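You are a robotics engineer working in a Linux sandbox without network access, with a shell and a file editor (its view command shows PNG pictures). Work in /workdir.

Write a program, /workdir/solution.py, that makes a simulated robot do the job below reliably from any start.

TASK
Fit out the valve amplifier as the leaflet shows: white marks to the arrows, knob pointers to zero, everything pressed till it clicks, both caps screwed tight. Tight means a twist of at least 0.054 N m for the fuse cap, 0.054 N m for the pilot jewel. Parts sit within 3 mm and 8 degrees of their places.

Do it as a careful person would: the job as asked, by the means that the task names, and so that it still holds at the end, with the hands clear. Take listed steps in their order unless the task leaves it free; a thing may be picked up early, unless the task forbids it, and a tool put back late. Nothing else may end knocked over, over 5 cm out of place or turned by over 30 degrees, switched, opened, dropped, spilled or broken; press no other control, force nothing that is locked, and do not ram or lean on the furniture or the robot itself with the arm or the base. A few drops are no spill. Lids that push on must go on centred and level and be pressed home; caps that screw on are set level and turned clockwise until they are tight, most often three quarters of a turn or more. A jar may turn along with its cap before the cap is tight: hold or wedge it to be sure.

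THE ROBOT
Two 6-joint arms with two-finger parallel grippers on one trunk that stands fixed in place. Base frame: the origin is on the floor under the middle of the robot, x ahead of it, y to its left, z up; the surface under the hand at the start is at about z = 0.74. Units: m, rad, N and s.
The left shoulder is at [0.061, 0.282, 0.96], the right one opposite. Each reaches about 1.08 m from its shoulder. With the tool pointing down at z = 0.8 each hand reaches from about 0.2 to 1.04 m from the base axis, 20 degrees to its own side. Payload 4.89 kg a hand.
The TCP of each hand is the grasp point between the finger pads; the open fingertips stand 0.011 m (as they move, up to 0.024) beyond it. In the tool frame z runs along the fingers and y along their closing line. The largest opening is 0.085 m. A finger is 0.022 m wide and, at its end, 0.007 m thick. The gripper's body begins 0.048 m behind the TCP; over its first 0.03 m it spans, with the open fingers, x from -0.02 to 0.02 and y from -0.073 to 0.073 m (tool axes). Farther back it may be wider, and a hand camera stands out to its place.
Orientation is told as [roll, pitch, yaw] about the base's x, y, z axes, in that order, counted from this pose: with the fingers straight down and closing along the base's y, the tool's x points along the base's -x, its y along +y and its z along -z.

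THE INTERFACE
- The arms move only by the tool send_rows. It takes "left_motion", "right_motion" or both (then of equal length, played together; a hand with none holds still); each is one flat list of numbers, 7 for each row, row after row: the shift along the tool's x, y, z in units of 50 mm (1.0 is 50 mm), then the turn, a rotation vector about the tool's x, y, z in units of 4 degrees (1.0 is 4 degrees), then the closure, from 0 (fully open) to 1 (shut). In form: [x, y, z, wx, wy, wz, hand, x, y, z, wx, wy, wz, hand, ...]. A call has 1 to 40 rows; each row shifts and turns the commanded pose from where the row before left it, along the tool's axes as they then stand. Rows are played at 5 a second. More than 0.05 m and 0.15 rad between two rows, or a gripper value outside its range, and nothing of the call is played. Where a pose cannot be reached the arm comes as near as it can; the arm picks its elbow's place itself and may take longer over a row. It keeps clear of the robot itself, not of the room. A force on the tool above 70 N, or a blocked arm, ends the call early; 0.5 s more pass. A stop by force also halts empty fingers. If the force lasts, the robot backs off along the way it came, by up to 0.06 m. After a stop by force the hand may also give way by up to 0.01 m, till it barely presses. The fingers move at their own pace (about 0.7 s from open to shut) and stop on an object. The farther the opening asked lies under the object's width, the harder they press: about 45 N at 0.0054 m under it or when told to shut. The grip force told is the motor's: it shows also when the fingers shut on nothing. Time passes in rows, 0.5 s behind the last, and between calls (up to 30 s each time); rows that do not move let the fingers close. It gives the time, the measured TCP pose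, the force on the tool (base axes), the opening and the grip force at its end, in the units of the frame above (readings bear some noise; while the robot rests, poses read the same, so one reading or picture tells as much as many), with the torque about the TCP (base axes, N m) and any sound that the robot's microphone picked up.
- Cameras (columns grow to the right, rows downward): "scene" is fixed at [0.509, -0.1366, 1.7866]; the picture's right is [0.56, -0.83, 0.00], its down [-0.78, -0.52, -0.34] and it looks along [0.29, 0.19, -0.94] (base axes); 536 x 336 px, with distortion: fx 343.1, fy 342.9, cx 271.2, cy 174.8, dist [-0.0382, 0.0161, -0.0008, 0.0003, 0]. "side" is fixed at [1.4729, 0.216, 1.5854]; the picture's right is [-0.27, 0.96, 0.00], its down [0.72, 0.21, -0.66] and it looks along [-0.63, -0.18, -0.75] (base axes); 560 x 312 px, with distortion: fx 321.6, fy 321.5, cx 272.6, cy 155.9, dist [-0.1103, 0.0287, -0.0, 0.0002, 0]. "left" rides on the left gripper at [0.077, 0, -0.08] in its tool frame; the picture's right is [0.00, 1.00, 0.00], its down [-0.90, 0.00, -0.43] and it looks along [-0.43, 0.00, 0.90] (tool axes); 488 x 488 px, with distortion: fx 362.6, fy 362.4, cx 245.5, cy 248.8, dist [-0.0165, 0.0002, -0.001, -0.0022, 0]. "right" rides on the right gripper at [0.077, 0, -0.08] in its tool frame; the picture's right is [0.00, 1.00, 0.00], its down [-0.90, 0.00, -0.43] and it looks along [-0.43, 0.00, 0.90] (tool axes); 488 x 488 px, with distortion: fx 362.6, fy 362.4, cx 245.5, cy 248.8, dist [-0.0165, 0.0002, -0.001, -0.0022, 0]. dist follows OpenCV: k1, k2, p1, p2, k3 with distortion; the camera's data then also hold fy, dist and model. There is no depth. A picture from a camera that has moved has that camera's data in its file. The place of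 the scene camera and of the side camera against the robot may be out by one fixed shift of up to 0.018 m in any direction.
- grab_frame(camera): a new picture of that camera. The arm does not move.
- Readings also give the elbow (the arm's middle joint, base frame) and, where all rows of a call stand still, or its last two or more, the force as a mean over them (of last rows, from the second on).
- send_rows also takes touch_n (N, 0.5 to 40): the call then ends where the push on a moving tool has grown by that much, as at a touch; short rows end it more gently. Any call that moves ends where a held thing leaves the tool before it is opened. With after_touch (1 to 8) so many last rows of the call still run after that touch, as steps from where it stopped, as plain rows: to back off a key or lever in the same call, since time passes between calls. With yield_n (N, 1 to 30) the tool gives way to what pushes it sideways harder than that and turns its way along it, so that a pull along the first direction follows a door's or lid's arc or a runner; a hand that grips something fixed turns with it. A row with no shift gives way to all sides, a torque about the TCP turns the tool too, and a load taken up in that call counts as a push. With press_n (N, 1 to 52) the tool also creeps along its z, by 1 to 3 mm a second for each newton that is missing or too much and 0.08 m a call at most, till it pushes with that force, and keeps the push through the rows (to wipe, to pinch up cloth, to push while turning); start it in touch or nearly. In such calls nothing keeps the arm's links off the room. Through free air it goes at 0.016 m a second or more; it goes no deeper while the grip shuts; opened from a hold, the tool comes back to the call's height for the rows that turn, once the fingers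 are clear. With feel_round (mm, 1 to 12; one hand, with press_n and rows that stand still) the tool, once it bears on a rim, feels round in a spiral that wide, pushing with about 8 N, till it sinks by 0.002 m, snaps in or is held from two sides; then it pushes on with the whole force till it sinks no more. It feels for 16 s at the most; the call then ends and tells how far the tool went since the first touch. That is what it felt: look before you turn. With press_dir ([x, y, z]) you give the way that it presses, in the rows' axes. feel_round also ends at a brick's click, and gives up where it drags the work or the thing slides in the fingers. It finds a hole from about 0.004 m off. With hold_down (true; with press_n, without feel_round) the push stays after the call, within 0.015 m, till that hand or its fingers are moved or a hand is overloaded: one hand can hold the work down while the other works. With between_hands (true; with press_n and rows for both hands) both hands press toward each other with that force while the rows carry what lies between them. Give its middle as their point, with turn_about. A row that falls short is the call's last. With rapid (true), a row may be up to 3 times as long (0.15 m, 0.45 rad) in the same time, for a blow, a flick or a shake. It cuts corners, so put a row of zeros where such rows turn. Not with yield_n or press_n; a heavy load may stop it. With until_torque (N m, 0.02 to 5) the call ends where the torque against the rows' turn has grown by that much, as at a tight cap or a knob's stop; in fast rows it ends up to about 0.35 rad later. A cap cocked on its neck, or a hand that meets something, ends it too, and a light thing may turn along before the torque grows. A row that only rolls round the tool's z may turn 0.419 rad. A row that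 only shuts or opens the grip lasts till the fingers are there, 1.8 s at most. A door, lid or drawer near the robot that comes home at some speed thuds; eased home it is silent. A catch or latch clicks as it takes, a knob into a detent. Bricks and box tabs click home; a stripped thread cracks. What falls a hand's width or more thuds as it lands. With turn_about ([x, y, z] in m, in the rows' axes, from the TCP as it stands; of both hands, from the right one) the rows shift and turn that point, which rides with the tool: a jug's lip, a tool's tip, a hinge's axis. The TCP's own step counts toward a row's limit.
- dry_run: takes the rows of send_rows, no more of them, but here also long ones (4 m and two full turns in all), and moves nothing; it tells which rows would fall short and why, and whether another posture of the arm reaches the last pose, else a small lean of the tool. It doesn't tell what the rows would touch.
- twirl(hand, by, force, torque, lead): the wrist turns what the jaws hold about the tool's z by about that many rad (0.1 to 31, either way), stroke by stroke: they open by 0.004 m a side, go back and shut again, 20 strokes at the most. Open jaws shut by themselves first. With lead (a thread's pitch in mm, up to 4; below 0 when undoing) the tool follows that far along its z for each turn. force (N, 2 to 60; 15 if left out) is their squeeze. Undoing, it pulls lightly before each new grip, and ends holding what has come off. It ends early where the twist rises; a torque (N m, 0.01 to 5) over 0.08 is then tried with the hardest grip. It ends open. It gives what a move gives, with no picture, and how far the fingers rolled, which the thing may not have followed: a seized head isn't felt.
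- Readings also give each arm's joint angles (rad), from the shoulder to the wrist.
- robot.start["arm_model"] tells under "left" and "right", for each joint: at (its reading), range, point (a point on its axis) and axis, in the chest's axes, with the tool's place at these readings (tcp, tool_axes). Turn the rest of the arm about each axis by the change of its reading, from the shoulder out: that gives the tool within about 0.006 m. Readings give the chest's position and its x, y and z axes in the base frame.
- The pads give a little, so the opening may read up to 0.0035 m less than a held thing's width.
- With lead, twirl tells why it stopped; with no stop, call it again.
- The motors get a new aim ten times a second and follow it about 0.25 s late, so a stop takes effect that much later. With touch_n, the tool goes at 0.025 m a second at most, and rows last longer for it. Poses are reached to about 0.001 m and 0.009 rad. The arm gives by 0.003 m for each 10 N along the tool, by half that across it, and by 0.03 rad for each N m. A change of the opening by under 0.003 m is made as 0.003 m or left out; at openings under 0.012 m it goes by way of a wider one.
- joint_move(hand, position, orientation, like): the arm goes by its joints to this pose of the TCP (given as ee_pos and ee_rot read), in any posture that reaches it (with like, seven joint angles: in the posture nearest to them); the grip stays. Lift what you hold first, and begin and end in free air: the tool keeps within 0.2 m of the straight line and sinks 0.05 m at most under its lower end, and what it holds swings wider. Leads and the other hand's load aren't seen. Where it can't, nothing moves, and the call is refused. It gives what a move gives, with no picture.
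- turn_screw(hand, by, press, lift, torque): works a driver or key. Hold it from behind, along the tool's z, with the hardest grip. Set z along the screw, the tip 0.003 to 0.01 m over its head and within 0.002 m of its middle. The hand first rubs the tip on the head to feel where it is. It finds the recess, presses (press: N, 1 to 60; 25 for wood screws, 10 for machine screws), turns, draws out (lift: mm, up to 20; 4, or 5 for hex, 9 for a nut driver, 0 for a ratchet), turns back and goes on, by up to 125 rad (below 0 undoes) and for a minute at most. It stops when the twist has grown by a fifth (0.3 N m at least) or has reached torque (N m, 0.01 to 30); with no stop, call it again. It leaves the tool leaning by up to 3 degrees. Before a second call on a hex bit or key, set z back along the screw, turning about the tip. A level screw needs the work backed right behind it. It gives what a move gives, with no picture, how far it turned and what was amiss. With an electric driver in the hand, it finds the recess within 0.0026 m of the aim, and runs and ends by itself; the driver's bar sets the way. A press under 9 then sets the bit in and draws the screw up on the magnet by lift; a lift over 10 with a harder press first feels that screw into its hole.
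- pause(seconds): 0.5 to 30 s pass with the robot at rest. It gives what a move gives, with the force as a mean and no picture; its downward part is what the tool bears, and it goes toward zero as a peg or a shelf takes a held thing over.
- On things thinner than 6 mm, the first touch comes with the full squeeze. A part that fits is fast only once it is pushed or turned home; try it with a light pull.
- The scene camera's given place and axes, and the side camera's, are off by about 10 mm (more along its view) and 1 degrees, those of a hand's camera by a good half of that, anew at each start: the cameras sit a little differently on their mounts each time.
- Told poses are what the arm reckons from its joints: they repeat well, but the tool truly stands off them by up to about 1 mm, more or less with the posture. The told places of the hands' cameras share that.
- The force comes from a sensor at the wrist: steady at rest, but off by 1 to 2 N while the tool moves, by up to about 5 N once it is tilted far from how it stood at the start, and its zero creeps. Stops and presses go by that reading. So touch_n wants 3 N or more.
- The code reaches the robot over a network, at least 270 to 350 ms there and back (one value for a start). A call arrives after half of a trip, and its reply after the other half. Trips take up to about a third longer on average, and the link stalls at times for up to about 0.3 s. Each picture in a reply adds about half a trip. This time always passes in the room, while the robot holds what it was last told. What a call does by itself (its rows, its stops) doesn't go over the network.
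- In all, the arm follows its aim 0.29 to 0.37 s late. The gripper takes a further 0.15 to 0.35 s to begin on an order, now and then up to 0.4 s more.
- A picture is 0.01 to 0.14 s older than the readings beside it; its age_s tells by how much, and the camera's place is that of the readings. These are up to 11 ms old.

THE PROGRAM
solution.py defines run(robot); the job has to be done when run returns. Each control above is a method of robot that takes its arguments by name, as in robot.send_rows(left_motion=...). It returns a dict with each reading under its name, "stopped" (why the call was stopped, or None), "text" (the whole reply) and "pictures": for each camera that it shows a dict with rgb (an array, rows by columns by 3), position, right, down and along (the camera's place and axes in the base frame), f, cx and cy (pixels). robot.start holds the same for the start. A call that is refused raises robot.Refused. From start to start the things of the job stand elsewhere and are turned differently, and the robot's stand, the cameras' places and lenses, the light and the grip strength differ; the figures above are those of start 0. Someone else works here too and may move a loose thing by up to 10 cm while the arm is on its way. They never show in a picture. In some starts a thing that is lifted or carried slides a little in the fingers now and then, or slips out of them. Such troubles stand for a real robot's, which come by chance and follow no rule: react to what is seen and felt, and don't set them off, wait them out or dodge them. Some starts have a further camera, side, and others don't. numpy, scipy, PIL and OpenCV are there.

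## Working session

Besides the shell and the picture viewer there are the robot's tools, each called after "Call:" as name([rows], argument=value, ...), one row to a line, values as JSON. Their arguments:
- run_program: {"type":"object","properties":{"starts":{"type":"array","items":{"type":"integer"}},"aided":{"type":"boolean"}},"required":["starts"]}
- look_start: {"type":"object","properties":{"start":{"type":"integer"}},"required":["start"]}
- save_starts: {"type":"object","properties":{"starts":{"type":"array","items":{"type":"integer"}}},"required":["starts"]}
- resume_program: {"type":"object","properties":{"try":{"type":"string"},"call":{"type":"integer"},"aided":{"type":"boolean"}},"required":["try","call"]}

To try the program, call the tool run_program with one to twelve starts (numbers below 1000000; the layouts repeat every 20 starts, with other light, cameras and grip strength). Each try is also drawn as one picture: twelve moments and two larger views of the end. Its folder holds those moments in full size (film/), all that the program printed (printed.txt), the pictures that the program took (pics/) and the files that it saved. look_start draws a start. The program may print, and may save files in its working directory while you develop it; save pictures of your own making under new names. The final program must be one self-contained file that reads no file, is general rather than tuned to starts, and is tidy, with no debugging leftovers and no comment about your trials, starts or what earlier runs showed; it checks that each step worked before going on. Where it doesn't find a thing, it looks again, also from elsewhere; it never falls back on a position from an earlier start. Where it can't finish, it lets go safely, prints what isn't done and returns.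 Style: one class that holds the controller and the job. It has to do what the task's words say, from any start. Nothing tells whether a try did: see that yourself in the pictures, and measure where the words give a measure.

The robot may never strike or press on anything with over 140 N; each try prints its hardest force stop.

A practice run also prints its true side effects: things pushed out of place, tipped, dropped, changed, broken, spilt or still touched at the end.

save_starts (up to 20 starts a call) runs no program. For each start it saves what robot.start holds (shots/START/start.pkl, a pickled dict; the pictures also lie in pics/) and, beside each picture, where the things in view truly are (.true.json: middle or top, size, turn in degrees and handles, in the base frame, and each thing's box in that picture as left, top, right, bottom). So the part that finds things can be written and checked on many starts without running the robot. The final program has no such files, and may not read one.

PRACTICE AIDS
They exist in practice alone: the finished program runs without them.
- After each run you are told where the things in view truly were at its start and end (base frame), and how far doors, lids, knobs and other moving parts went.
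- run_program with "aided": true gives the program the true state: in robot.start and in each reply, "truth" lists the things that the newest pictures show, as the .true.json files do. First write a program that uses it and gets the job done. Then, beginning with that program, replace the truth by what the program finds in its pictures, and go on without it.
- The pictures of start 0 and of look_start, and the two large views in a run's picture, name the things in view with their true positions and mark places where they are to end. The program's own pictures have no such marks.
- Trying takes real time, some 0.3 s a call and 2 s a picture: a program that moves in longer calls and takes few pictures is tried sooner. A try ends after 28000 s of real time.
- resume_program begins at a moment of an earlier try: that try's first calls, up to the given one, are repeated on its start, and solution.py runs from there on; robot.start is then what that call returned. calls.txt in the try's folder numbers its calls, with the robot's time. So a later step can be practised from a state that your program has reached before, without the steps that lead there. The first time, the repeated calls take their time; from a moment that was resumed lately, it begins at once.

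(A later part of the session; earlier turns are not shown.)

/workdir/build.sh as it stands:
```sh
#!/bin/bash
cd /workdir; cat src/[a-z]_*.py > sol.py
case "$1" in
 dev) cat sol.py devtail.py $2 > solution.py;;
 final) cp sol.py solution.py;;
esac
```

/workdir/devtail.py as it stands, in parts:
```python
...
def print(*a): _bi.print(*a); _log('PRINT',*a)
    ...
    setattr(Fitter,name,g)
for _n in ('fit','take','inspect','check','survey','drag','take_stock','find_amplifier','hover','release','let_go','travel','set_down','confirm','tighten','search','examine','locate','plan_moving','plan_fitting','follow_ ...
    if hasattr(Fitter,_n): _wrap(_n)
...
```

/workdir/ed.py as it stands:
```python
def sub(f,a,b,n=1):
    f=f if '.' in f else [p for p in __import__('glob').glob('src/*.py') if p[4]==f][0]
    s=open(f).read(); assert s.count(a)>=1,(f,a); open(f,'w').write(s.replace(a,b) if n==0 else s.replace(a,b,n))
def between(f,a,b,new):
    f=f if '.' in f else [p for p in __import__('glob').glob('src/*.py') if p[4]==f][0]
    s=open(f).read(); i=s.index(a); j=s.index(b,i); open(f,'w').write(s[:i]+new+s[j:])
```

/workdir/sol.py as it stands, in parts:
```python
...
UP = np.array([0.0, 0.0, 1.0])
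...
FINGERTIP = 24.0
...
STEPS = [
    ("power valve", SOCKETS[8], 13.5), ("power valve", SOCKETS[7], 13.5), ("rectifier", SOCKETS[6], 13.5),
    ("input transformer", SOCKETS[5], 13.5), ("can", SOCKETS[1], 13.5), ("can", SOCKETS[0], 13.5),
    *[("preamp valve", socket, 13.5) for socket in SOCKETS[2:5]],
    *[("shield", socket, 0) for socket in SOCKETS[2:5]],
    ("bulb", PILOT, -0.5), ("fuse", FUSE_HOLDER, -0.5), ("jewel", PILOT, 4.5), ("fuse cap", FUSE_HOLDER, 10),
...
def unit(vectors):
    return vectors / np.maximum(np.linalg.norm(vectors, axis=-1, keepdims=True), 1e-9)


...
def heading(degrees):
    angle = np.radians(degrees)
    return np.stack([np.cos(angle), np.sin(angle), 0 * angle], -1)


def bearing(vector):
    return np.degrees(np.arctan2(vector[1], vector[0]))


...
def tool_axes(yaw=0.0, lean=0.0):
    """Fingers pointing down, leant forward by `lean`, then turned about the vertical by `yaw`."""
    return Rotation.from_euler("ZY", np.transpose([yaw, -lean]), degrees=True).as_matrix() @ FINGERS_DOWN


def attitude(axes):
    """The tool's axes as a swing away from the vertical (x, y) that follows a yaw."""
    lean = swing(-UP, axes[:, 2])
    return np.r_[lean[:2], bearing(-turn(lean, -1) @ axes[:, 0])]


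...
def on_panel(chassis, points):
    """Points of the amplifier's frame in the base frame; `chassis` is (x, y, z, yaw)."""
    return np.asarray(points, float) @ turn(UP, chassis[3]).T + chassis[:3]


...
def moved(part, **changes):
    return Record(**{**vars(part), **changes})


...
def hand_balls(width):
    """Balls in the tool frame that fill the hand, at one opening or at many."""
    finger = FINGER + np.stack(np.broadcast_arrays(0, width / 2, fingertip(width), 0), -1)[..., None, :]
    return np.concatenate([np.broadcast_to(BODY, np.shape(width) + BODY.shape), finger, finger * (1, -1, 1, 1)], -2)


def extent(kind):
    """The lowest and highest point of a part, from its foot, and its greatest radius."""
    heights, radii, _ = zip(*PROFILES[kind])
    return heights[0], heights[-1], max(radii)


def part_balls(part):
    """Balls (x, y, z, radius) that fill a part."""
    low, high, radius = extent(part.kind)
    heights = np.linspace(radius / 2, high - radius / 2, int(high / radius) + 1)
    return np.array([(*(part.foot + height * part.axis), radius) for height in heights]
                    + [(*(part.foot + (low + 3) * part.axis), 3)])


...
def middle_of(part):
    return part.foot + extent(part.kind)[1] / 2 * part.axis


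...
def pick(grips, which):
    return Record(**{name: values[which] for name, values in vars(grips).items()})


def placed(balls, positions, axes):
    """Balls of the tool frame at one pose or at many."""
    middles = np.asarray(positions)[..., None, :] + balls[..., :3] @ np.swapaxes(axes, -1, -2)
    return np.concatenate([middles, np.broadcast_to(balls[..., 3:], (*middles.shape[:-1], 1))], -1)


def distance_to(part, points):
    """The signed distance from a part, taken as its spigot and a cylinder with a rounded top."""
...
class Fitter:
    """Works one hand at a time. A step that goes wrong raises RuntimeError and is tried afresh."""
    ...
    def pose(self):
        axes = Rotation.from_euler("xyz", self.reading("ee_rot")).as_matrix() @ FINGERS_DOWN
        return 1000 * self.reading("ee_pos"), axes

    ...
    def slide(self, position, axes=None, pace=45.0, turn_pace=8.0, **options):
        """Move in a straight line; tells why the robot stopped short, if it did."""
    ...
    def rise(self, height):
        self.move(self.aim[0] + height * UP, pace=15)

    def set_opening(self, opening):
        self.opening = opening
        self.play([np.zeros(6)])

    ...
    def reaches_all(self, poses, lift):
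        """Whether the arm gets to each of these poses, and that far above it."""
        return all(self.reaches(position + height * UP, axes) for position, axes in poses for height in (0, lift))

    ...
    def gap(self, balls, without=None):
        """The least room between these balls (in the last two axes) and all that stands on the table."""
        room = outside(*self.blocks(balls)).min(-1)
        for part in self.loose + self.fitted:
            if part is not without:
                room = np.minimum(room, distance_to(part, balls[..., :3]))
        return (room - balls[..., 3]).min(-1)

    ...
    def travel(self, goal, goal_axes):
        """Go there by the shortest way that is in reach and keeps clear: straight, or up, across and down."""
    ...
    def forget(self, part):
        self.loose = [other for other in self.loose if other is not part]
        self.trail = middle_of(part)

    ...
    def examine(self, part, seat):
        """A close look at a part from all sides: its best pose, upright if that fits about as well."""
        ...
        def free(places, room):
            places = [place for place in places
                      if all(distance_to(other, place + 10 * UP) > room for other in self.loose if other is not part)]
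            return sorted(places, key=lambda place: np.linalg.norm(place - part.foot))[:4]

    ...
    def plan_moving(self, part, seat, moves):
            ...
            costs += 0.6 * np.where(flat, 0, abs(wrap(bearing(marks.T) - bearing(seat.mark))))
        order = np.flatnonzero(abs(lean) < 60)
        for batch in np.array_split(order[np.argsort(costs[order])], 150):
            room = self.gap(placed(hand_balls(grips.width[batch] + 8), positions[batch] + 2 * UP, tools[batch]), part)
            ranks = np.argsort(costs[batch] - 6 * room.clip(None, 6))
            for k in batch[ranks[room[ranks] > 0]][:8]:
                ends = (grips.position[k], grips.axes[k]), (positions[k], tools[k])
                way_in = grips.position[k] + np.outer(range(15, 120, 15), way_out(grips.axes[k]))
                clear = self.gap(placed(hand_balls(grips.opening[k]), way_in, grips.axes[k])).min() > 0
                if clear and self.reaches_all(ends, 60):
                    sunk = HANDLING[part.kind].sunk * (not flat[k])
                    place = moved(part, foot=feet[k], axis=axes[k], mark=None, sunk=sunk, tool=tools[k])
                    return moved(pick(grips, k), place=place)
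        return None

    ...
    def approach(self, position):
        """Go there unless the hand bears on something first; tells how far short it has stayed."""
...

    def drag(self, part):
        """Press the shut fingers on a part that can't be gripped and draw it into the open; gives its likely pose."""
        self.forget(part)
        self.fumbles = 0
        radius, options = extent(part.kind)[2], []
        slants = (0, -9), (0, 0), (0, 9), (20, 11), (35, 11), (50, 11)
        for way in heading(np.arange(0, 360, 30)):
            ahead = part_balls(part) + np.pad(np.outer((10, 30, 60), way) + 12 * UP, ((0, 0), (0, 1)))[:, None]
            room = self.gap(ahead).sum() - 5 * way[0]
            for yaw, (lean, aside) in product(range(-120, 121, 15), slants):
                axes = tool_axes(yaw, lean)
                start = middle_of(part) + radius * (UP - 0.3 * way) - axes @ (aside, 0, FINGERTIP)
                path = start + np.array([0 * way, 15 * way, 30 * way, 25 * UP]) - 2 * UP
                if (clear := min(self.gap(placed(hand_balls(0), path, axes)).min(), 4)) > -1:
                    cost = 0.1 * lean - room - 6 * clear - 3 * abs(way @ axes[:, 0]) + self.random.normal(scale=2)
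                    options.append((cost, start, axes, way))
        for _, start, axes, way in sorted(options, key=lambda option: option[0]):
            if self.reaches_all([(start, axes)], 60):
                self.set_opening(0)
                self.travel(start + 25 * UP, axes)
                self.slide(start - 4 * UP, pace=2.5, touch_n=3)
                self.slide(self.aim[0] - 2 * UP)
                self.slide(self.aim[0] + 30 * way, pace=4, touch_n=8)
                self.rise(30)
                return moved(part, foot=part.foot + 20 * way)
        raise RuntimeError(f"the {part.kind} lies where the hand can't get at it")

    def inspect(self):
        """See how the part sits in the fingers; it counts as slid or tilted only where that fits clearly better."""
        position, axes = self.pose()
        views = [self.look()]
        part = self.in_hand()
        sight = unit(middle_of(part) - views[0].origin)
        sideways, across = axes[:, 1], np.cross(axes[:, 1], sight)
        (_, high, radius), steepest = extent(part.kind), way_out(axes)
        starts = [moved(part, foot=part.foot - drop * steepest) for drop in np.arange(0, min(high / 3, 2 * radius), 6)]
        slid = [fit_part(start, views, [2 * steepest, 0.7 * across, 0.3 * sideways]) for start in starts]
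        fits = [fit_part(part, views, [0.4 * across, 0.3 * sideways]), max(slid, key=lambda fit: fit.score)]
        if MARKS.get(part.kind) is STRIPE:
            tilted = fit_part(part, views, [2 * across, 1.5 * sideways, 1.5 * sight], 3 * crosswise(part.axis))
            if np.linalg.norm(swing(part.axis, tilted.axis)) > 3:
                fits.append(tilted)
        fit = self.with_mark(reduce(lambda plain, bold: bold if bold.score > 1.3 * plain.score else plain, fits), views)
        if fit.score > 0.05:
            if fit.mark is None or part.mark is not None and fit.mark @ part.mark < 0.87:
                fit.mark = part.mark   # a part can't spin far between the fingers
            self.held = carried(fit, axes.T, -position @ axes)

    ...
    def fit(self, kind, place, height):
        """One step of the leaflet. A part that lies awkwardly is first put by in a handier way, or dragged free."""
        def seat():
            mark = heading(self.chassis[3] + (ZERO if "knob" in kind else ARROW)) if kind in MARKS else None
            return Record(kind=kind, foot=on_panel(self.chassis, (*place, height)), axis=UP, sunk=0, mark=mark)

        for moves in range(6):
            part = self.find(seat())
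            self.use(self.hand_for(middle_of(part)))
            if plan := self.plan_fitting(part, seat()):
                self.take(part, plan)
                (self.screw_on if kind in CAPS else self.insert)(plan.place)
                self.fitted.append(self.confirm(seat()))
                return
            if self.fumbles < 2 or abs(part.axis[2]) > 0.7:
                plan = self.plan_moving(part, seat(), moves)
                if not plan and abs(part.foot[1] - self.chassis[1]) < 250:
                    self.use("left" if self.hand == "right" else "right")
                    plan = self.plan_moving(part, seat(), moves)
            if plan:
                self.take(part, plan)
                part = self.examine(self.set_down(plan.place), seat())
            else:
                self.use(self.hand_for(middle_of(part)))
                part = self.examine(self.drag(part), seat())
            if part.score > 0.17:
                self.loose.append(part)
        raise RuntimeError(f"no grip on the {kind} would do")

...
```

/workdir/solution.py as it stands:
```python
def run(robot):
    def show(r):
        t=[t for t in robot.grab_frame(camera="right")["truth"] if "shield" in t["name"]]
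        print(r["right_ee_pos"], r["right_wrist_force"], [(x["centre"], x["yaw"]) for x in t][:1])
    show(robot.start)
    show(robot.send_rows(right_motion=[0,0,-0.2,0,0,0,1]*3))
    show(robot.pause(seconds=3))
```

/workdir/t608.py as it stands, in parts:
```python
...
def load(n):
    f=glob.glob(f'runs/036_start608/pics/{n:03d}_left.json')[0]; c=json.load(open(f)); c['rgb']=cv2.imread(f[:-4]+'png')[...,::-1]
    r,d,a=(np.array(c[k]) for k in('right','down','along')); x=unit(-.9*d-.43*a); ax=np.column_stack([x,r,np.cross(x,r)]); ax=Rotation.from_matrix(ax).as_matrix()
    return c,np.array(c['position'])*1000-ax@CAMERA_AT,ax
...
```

```bash
cd /workdir && python - <<'E'
from ed import *
between('e','''    def drag(self, part):''','''    def inspect(self):''','''    def plan_pushing(self, part):
        """A stroke of the shut fingers that starts just behind the part and takes it into the open."""
        (_, high, radius), count, shut = extent(part.kind), 12000, hand_balls(0)
        low, top = (-180, -120, 0, 8, -12, -radius), (180, 120, 40, 35, 12, 0)
        askew, yaw, lean, back, aside, level = self.random.uniform(low, top, (count, 6)).T
        askew *= self.random.choice((1, 0.1), count)
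        ways, axes = heading(bearing(part.axis) + self.random.choice((0, 180), count) + askew), tool_axes(yaw, lean)
        along = abs(ways @ part.axis).clip(0, 1)
        back += along * high / 2 + np.sqrt(1 - along ** 2) * radius
        tips = middle_of(part) - back[:, None] * ways + aside[:, None] * np.cross(UP, ways) + np.outer(level, UP)
        strokes = Record(position=tips - FINGERTIP * axes[..., 2], axes=axes, way=ways, cost=0.1 * lean + abs(aside) / 2)

        def hand_at(forward, height):
            return placed(shut, strokes.position + forward * strokes.way + height * UP, strokes.axes)

        start, over, touch, through = ((distance_to(part, balls[..., :3]) - balls[..., 3]).min(1)
                                       for balls in map(hand_at, (0, 0, 12, 22), (0, 15, 0, 0)))
        strokes.cost += 3 * through.clip(-6)
        strokes = pick(strokes, (start > 2.5) & (over > 2.5) & (touch < 0) & (through < -2.5))
        path = map(hand_at, (0, 0, 0, 12, 25, 38, 50, 50), (40, 20, 0, 0, 0, 0, 0, 25))
        clear = np.min([self.gap(balls, part) for balls in path], 0)
        lift = 3 + 0.7 * radius
        for ahead in (15, 40, 70):
            shifts = np.pad(ahead * strokes.way + lift * UP, ((0, 0), (0, 1)))
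            strokes.cost -= 20 * self.gap(part_balls(part) + shifts[:, None], part) / lift
        for k in np.argsort(strokes.cost - 6 * clear.clip(None, 4) + 8 * strokes.way[:, 0]):
            stroke = pick(strokes, k)
            if clear[k] > 0.5 and self.reaches_all([(stroke.position, stroke.axes)], 50):
                return stroke
        raise RuntimeError(f"the {part.kind} lies where the hand can't get at it")

    def push_free(self, part):
        """Push a part that can't be gripped into the open; gives its likely pose."""
        self.fumbles = 0
        stroke = self.plan_pushing(part)
        self.set_opening(0)
        self.travel(stroke.position + 40 * UP, stroke.axes)
        self.forget(part)
        self.approach(stroke.position)
        start = self.aim[0]
        self.slide(start + 50 * stroke.way, pace=4, touch_n=8)
        self.slide(self.aim[0] - 4 * stroke.way)
        part = moved(part, foot=part.foot + self.aim[0] - start - 3 * stroke.way)
        self.rise(40)
        return part

''')
sub('e','self.examine(self.drag(part), seat())','self.examine(self.push_free(part), seat())')
sub('e','or dragged free.','or pushed free.')
sub('e','way_in, grips.axes[k])).min() > 0','way_in, grips.axes[k])).min() > 2')
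E
sed -i "s/'survey','drag'/'survey','push_free'/" devtail.py
./build.sh; awk 'length>120{print FILENAME": "FNR": "$0}' src/*.py
cat > tp.py <<'E'
from sol import *
import pickle,time
np.set_printoptions(precision=1,suppress=True,linewidth=200)
st=pickle.load(open('runs/037_start611/state.pkl','rb'))
def case(hand,done,kind,foot,axis):
    F=Fitter.__new__(Fitter); vars(F).update(st); F.hand=hand; F.random=np.random.default_rng(1)
    F.fitted=[Record(kind=k,foot=on_panel(F.chassis,(*pl,h)),axis=UP,sunk=0,mark=None) for k,pl,h in STEPS[:done]]
    left=Counter(s[0] for s in STEPS[done+1:]); L=[]
    for p in sorted(st['loose'],key=lambda p:-abs(p.foot[1])):
        if left[p.kind]>0: left[p.kind]-=1; L.append(p)
    part=Record(kind=kind,foot=np.array(foot,float),axis=unit(np.array(axis,float)),sunk=0,mark=None); F.loose=L+[part]
    t=time.process_time()
    try: s=F.plan_pushing(part); print(kind,'tip',s.position+24*s.axes[:,2],'att',attitude(s.axes),'way',s.way,'cpu %.1f'%(time.process_time()-t))
    except RuntimeError as e: print(e)
case('right',9,'shield',(814.5,-183.6,767),(-1,0,0))
case('right',9,'shield',(880,-183.6,767),(-1,0,0))
case('right',9,'shield',(716,-60,767),(0,1,0))
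case('left',13,'fuse',(740.9,299.5,751.5),(-17,98,0))
case('left',13,'fuse',(741,290,751.5),(0,1,0))
case('left',13,'fuse',(731,130,751.5),(0,1,0))
case('left',13,'fuse',(790,208.5,751.5),(1,0,0))
case('left',12,'bulb',(738,290,753.8),(0,1,0))
case('left',1,'power valve',(893.8,223,767),(-1,0,0))
case('left',5,'can',(880,330,766),(0,1,0))
case('right',16,'red knob',(760,-179,748.5),(0,0,1))
import resource; print(resource.getrusage(0).ru_maxrss//1000,'MB')
E
OMP_NUM_THREADS=1 python tp.py
```

```text
src/e_main.py: 554:         strokes = Record(position=tips - FINGERTIP * axes[..., 2], axes=axes, way=ways, cost=0.1 * lean + abs(aside) / 2)
shield tip [ 706.5 -172.9  758.5] att [29.2 -0.2 89.6] way [ 1.  -0.2  0. ] cpu 5.3
shield tip [ 775.6 -183.4  762.7] att [ 3.3 -0.4 83.4] way [ 1. -0.  0.] cpu 5.2
shield tip [720.6 -73.2 763.1] att [ 25.5 -30.4  40.1] way [-0.3  1.   0. ] cpu 5.2
fuse tip [731.4 285.2 750.1] att [ 5.9 -1.6 74.7] way [-0.1  1.   0. ] cpu 4.8
fuse tip [730.1 336.7 749.3] att [-0.  -0.9 -0.3] way [-0. -1.  0.] cpu 4.8
the fuse lies where the hand can't get at it
the fuse lies where the hand can't get at it
bulb tip [732.9 335.7 751.2] att [ -9.1  -1.2 -82.5] way [-0.2 -1.   0. ] cpu 5.8
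power valve tip [925.4 221.5 765.9] att [ -6.8  -3.2 -64.9] way [-1.   0.2  0. ] cpu 4.9
can tip [881.  306.  758.4] att [ 0.6 -2.  15.5] way [0. 1. 0.] cpu 5.8
red knob tip [ 790.2 -178.7  758.5] att [ 29.6   5.4 100.3] way [-1.  -0.1  0. ] cpu 7.1
537 MB
```

```bash
cd /workdir && python - <<'E'
from ed import *
sub('e','''        strokes = Record(position=tips - FINGERTIP * axes[..., 2], axes=axes, way=ways, cost=0.1 * lean + abs(aside) / 2)
''','''        strokes = Record(position=tips - FINGERTIP * axes[..., 2], axes=axes, way=ways,
                         cost=0.1 * lean + 0.5 * abs(aside) + 8 * ways[:, 0])
''')
sub('e','(through < -2.5))','(through < -1.5))')
sub('e','''            shifts = np.pad(ahead * strokes.way + lift * UP, ((0, 0), (0, 1)))
            strokes.cost -= 20 * self.gap(part_balls(part) + shifts[:, None], part) / lift
        for k in np.argsort(strokes.cost - 6 * clear.clip(None, 4) + 8 * strokes.way[:, 0]):
''','''            shifts = np.pad(ahead * strokes.way + lift * UP, ((0, 0), (0, 1)))
            room = self.gap((part_balls(part) + shifts[:, None])[:, :, None], part).clip(None, lift) / lift
            strokes.cost -= 25 * room.mean(1) + 25 * room.min(1).clip(None, 0)
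        for k in np.argsort(strokes.cost - 6 * clear.clip(None, 4)):
''')
E
./build.sh; awk 'length>120{print FILENAME": "FNR": "$0}' src/*.py; OMP_NUM_THREADS=1 python tp.py; grep -h "^cpu" runs/024_start*/log.txt | head -3
```

```text
shield tip [ 836.5 -186.9  763.7] att [13.2 -9.1 55.5] way [-1.  -0.1  0. ] cpu 5.6
shield tip [ 774.9 -181.   764.4] att [17.1 -6.5 69. ] way [ 1.  -0.2  0. ] cpu 5.4
shield tip [720.6 -73.2 763.1] att [ 25.5 -30.4  40.1] way [-0.3  1.   0. ] cpu 5.5
fuse tip [731.3 352.6 751.2] att [ -5.    0.1 -91.2] way [-0.1 -1.   0. ] cpu 5.4
fuse tip [730.1 336.7 749.3] att [-0.  -0.9 -0.3] way [-0. -1.  0.] cpu 5.2
the fuse lies where the hand can't get at it
the fuse lies where the hand can't get at it
bulb tip [732.9 335.7 751.2] att [ -9.1  -1.2 -82.5] way [-0.2 -1.   0. ] cpu 6.1
power valve tip [925.4 221.5 765.9] att [ -6.8  -3.2 -64.9] way [-1.   0.2  0. ] cpu 5.1
can tip [881.  306.  758.4] att [ 0.6 -2.  15.5] way [0. 1. 0.] cpu 5.8
red knob tip [ 792.1 -184.6  756.4] att [ 10.1   3.7 110. ] way [-1.  -0.2  0. ] cpu 6.5
536 MB
cpu 500.931426256 MB 502
cpu 221.380908664 MB 504
cpu 375.466499542 MB 520
```

```bash
cd /workdir && ls && cat build.sh && cat res611.py && wc -l src/*.py
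```

```text
ba.pkl
ba0.py
ba1.py
base.py
big.py
build.sh
cal0.py
chk.py
dev_res611.py
devtail.py
dump.py
dv.py
e1.py
e2.py
ed.py
ev.sh
ex.py
fake.py
fake2.py
fall
ff.py
ff2.py
ff3.py
fin.py
final_v1.py
final_v2.py
final_v3.py
ft.py
geo.py
held.pkl
inhand_knob.pkl
inject.py
inject3.py
kin.py
lg.py
lg.sh
log.txt
mm.py
mont.py
mounts.pkl
mv.py
normal.py
o1.txt
o2.txt
pics
prof.pkl
rec.pkl
rel.py
res611.py
runs
rv.py
shots
sl.sh
sl2.py
sol.py
solution.py
sq.py
src
src_old1
src_old2
start0
starts_key.py
stop516.py
sv.py
t0.py
t1.py
t10.py
t11.py
t12.py
t13.py
t14.py
t15.py
t16.py
t17.py
t18.py
t19.py
t2.py
t20.py
t21.py
t22.py
t23.py
t24.py
t25.py
t26.py
t27.py
t28.py
t29.py
t3.py
t30.py
t31.py
t32.py
t33.py
t34.py
t35.py
t36.py
t37.py
t38.py
t39.py
t4.py
t40.py
t41.py
t42.py
t43.py
t5.py
t6.py
t608.py
t7.py
t8.py
t9.py
tcps.py
tp.py
tr.py
unused.py
v
x1.py
x2.py
x3.py
x3_old.py
x4.py
x5.py
x6.py
x7.py
x8.py
#!/bin/bash
cd /workdir; cat src/[a-z]_*.py > sol.py
case "$1" in
 dev) cat sol.py devtail.py $2 > solution.py;;
 final) cp sol.py solution.py;;
esac

import base64 as _b, zlib as _z
def run(robot):
    global _F
    st=_pickle.loads(_z.decompress(_b.b64decode("eJzNWXtcTekaTu2oJLmUZFARFTouTZpc1iJjIYU0dDLS3rtVa1/ae7cvsUMuqV3NMsSaMy7jNiLXkOOWWDsjdGYQJUVOU3JNbeO4hp+z9vra7Utr55jR73fWH/X1fu/zfO/zfu+7vm+xnPXDUjcL+llKeOEstjReRtAjIRorp0eWbDkxn/BCoJLsPYXhxWnU4H3w042RhxCL5geB3iRroi7ZyxHofUFpZKqKoCweRyQznvu1oFDcWsoWxaFaKi2bulNBxnM7r0UI3DxAtVayScV7MrQORaAPkwsezh7jSFtb1tENaCu0o/pUwOYwCwTueL97ytqJlYDhmShon/J0LgL36Oq67WxiMWp+NbWNeFKWd/paBG4eoFSUEjFPJNdFCeWenFWf2u8kAt2qQXJ7JtWYhLDRWTXE0n4aAl2fm5N2btCKT5sugpY0ZGEyBKrYMnXWyr3rqVWgnt2tCyzB9O8av/Id7HsUWvi8v/uwhQhU2vf+prKh48B09YUczZa8YRSN52S73dOHm0zXNh2ofDh+IgIV3vYouRdNDYoFp/Bkr4GUSBZ7EU+m09gquwj51DDKEsXL9+4ffBGo8Ql5ZN5cyFhEa7SxxrbRpG6aZJxuAen9Av1r678IGgamR+31Gf7NSDZC+gArAukiR/GOMiEvBqVVZoAHxa3kXAlhJjsHgAXFbeVisXABexHakiFdPhDIVbdO88ogDFeT1RHIxyBKUhelzqrPL6qguoIXh9GNhlnTZEfXBXpfVOYg0Pb0mZvfXPAx6LKmLrUHRnqsowZrjw/f6xRg0GVHt0RNCxiZiGKd/r/7C3M07SySubP2RjhyQq4/Q8jr3W/KXN7N/LTpvDNj/bv5WVPkUV9qmwyBbv/tyZwbV/eD6Tsbtc8mhKzQVWcF1YjSw+5guqq5OMiSeWrt3ppM1xyc+Etx428IefW0lrSEalBtm0/Np+T1NttUkGFTkUfTUeLQDAcE0lALRTZyP6mpPoKGdNMk43SLVU9j2FS6DkNI11blinkYdBM20CQbZxMv/fOrCAQ6BzYUxQa16p+WPjVqY9PubVn6owEpqAbiYqhMTuDOIkW8ROm7gCuWor7xCqGcx5ZK2UoCt18gRblikUwuVXDlxHoCt6Y9CbyTKAa4rCeCLVKJoA4cQkWEEV7BHYKtUglsJm4dI1dKUC3EMjaAyEgHs1Z4h7FEaGjotA/UQ/8ItpATnIwg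l+YsL99El9cpCPz5PUxQ09gMLEy7ChbeskawVRqBfZsRNAX4PYWGBX1RX+sfSOq2q/lvSDdv0ebzFNKuk0bpk+leKbq3C26tFSIj8K6zefESIRrKjkdlEjZXq807jPbsxMXYMhl1KrQOlJVKh+k2TTZ71RGvTNhflOp2KtEP7rbo59M//pEO9y+vP8HqtpPULo9bx4sV1PnZmqUjYBl+0MdbWZ/fU+1Tcfvo6KevoMJForVVN1xgh6nLLnslXiWnL0jqMaZsMfTa5V5NyJkqwMqKY/NEDKRWgNTlmMfqMoRTD0mXhMzukvoEklkUPVbaNNAZUXCaLzNYPNCKScxrvNx927iRAzPh4benXhibMAq2qUi2cXycDg9IcUk/LT1OR4MtNK9ue9LDexOFLyGLHzVjx2vs1VaqFZe7TOmj9h1T5+c+t5R0+Puc3vvSL5FZyglXvjxXSweIJbchrHBqFTyvASqcNKBo/tZGaOOcvtdncTTNwqjqF4rFMvpSpVOHswQ8UQyB28QqZKgbly0hcFasWMy0JbpF9p/xHHFwdSq8IdjhWf8+C+FfUzz5L6JVMEg9fVcwD26rGHGWTCESUN2Fs+LZUgERStWmtj8JLIQ6n7lsIVtKVSD2bZDN2de7Ks72qoGINIpewWnZqq24FZdN7fx28wHUuXoechqfCef4u3yDIUr4WJiNfZ97IHos588FjuUGW2CHzGO/6xM19mhyA9mkrIu7cL2ipTNp7GEsTytJPPStUwcrJkkdZRgPFca0qWpj6Pi3VhMyYfs47y9SHIXqVXPKnci4z6EqVBdgsN2GBYN3VTMEaCNFY9wEIjGnzRDHV/8UPaNABQ88MfLK9nOJ6uHHb0Q48to38ejsPoFz7mrINb/mcJPRY4yJ//fFh46Ku1UMuuw4QjZX8HFlX8+bbvv2jAq+sm1x9wdsqTr3p0OqroL2VVYkC49csvMx6Zo/4L3r6RpGZdD5cU5PMxmUYSVtyZG49SjvAGfCb5em/twUI1UP1ryd7fZ5aynr1jzcX8kU2cm2IhsRNzJ8+1eZsEc/u/x1qyRw0t0n+Z0ftG+iR3gqu/SL05ATS21ed9lyiTHRueUNasThkxPNXVdU9g8oE173oYg1uDhRfaKDW8ovMZ810Wcque+iZtxmKO5uPJFEIXeTU5/ZslixNB6VtlnjW1i7kzZQr02ZQ9TN4gdy+C6rsinrfvumnhXmUBN1R0M6312dnZ5ygjH1mmyH7yIu3WAQ2FkiXohK3RLZwkS0TWn5Bz3m+tTh8Nqqo/IeD+VwY4nVau92PhGme12Ym/ZSQ64SPyOnb91DMkmzwyyK5YcZpPG5HSws2lJERr6b5k4pWqwIOZKbIoHPHZx0J7qdFW2c7y58kdlIlmd9mXSzVymjouC87hNWzmPaLHuJFGXHS/6H3Xr10muo4CEO8zgrt5++mKi+MUrwaP2j9tWmiV1VPI06vyclqAuOlzGf368bHDIDfixj2K11H9ktleWrqoj7OBys6Fkwzl6o/ub4MvRyffsqGit4l7K3SkPeP7zGaZ+aubWwapYj0ZdBEW5LfSLJebG8j70z9mBX6ihh2x43vU6fqIRH39wkiqpr56vWDNzf70EjqXgzK/3OTyWMZXgHXlxtu6mU6cTnasvw4yf+b8vXFMeTKviHDUO6WbGE6s2dT26d1s53GYtJtgHdVzSQzo4rMpIvMhdhx90ninbGXv8TRdij95W4pQ9weOOOUC9pnFTtv5WTV/ykfRU9Qm2zioUNpCT44kJocCWjojnjvz4ePpVBEc7iKIRt79L8xsBt+/ep4IxEGElIk8D5M305tzh/WVNng/M1Dck6vMHrGkN41nx0ISpsM776OYN2KfBU+L4gu++vBVL4wv07ge8+7/n/0u7FIOWoEoaCqPxIQbiO3x/Ye00qHKd8/uKan0SdHxuRLfsst0Dz2FzXws3u2ANyyYHL/d5du8dYEBO8xImVvRkUUd+t1Cdsmwm3jh4zsO8BFTx03Nr4wdRJ/yrMdnenv55ww4KQPQtw96y4qgtP+w/LcrYoRmb4zU3dC7dRYe6kltyn369jre7BpymHwuacXaQ8Lre6WpZSHpV6imojh1rK4R7lUN9M8Qfl8crIo4nyeI/l8K20tUA78W21w8P8rtQv09X4PbVzOXzXFm9qTb6bqScVOd8TeA7R844AvKOZeMcC74lGvFNMPPnBdMHyQ4FzuJ46ElBHmwLALYkfCwBCPUAKAIvMAJYCQIoekAEAa0wB4KXK/wEANusBOwAgxwzgAADk6QEnAeCsKaAQAM4DwL/0gBIAKDcFgLbmVwFArR7wEAAazYT0HwB4owd8AABrSxOAjSUN6GxJA7pZ0gDQAvxeps6uwLkvcB5gabjD3qbOzbH7Ame/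Fmd+oCUdCmwKCALskwFgulEoYbQz/f+IXAHdfl6gQ5ervDmCyFFqukObTYvKtxC7AmAD05RbPd7E/q5oZYKTgAlRw8vpt4CcaOb1isjrNCTPiLciJ+R1WYgRb3rx1l59x/ANTedjrn73/dIEc7zfPtKwc3yNeLOdHbdGXDPirThcNLp4eUIrk05Ca96zgy1f10bPNEQA0zxDU3DayfOeKQmtTHfN8gqtjhxfEmfEC0xGvLMSuu5YOc4oD3tOqmYWJpvNQ9qDsB3RF414gcmIF82r3/7z0CS1qek3hdoM74kZtwc77TXiBSYjXvyVnY+NIMGQ10XjFO7ozDfHO3k626NObMQLTEa8ZdlFzlvuKFqZxpmts5qEc1ecTxnxApMRr1+a1VeROtEGJmGCuXh7LVtcNCJmriECmGYamqYc6ffLzUCjfcuOWFMj0NdvkIUxb4jzkMyUBUa8wGTEG5MYXuqxzKjOaFO1ohUvqvD9L3X1CUQ=")))
    robot.start.setdefault("arm_model",st["arms"])
    F=_F=Fitter(_Proxy(robot)); vars(F).update(st); F.use("right")
    for kind,place,h in STEPS[:9]:
        F.fitted.append(Record(kind=kind,foot=on_panel(F.chassis,(*place,h)),axis=UP,sunk=0,mark=None))
    sh=max((p for p in F.loose if p.kind=="shield"),key=lambda p:p.foot[1])
    F.loose=[p for p in F.loose if p is not sh and p.kind not in [s[0] for s in STEPS[:9]]]
    F.trail=middle_of(sh)
    try: F.persist(STEPS[9]); print("done")
    except Exception: print(_tb.format_exc()[-500:])
    F.let_go(); F.park()
  125 src/a_head.py
  182 src/b_geom.py
  291 src/c_parts.py
  111 src/d_arm.py
  814 src/e_main.py
 1523 total
```

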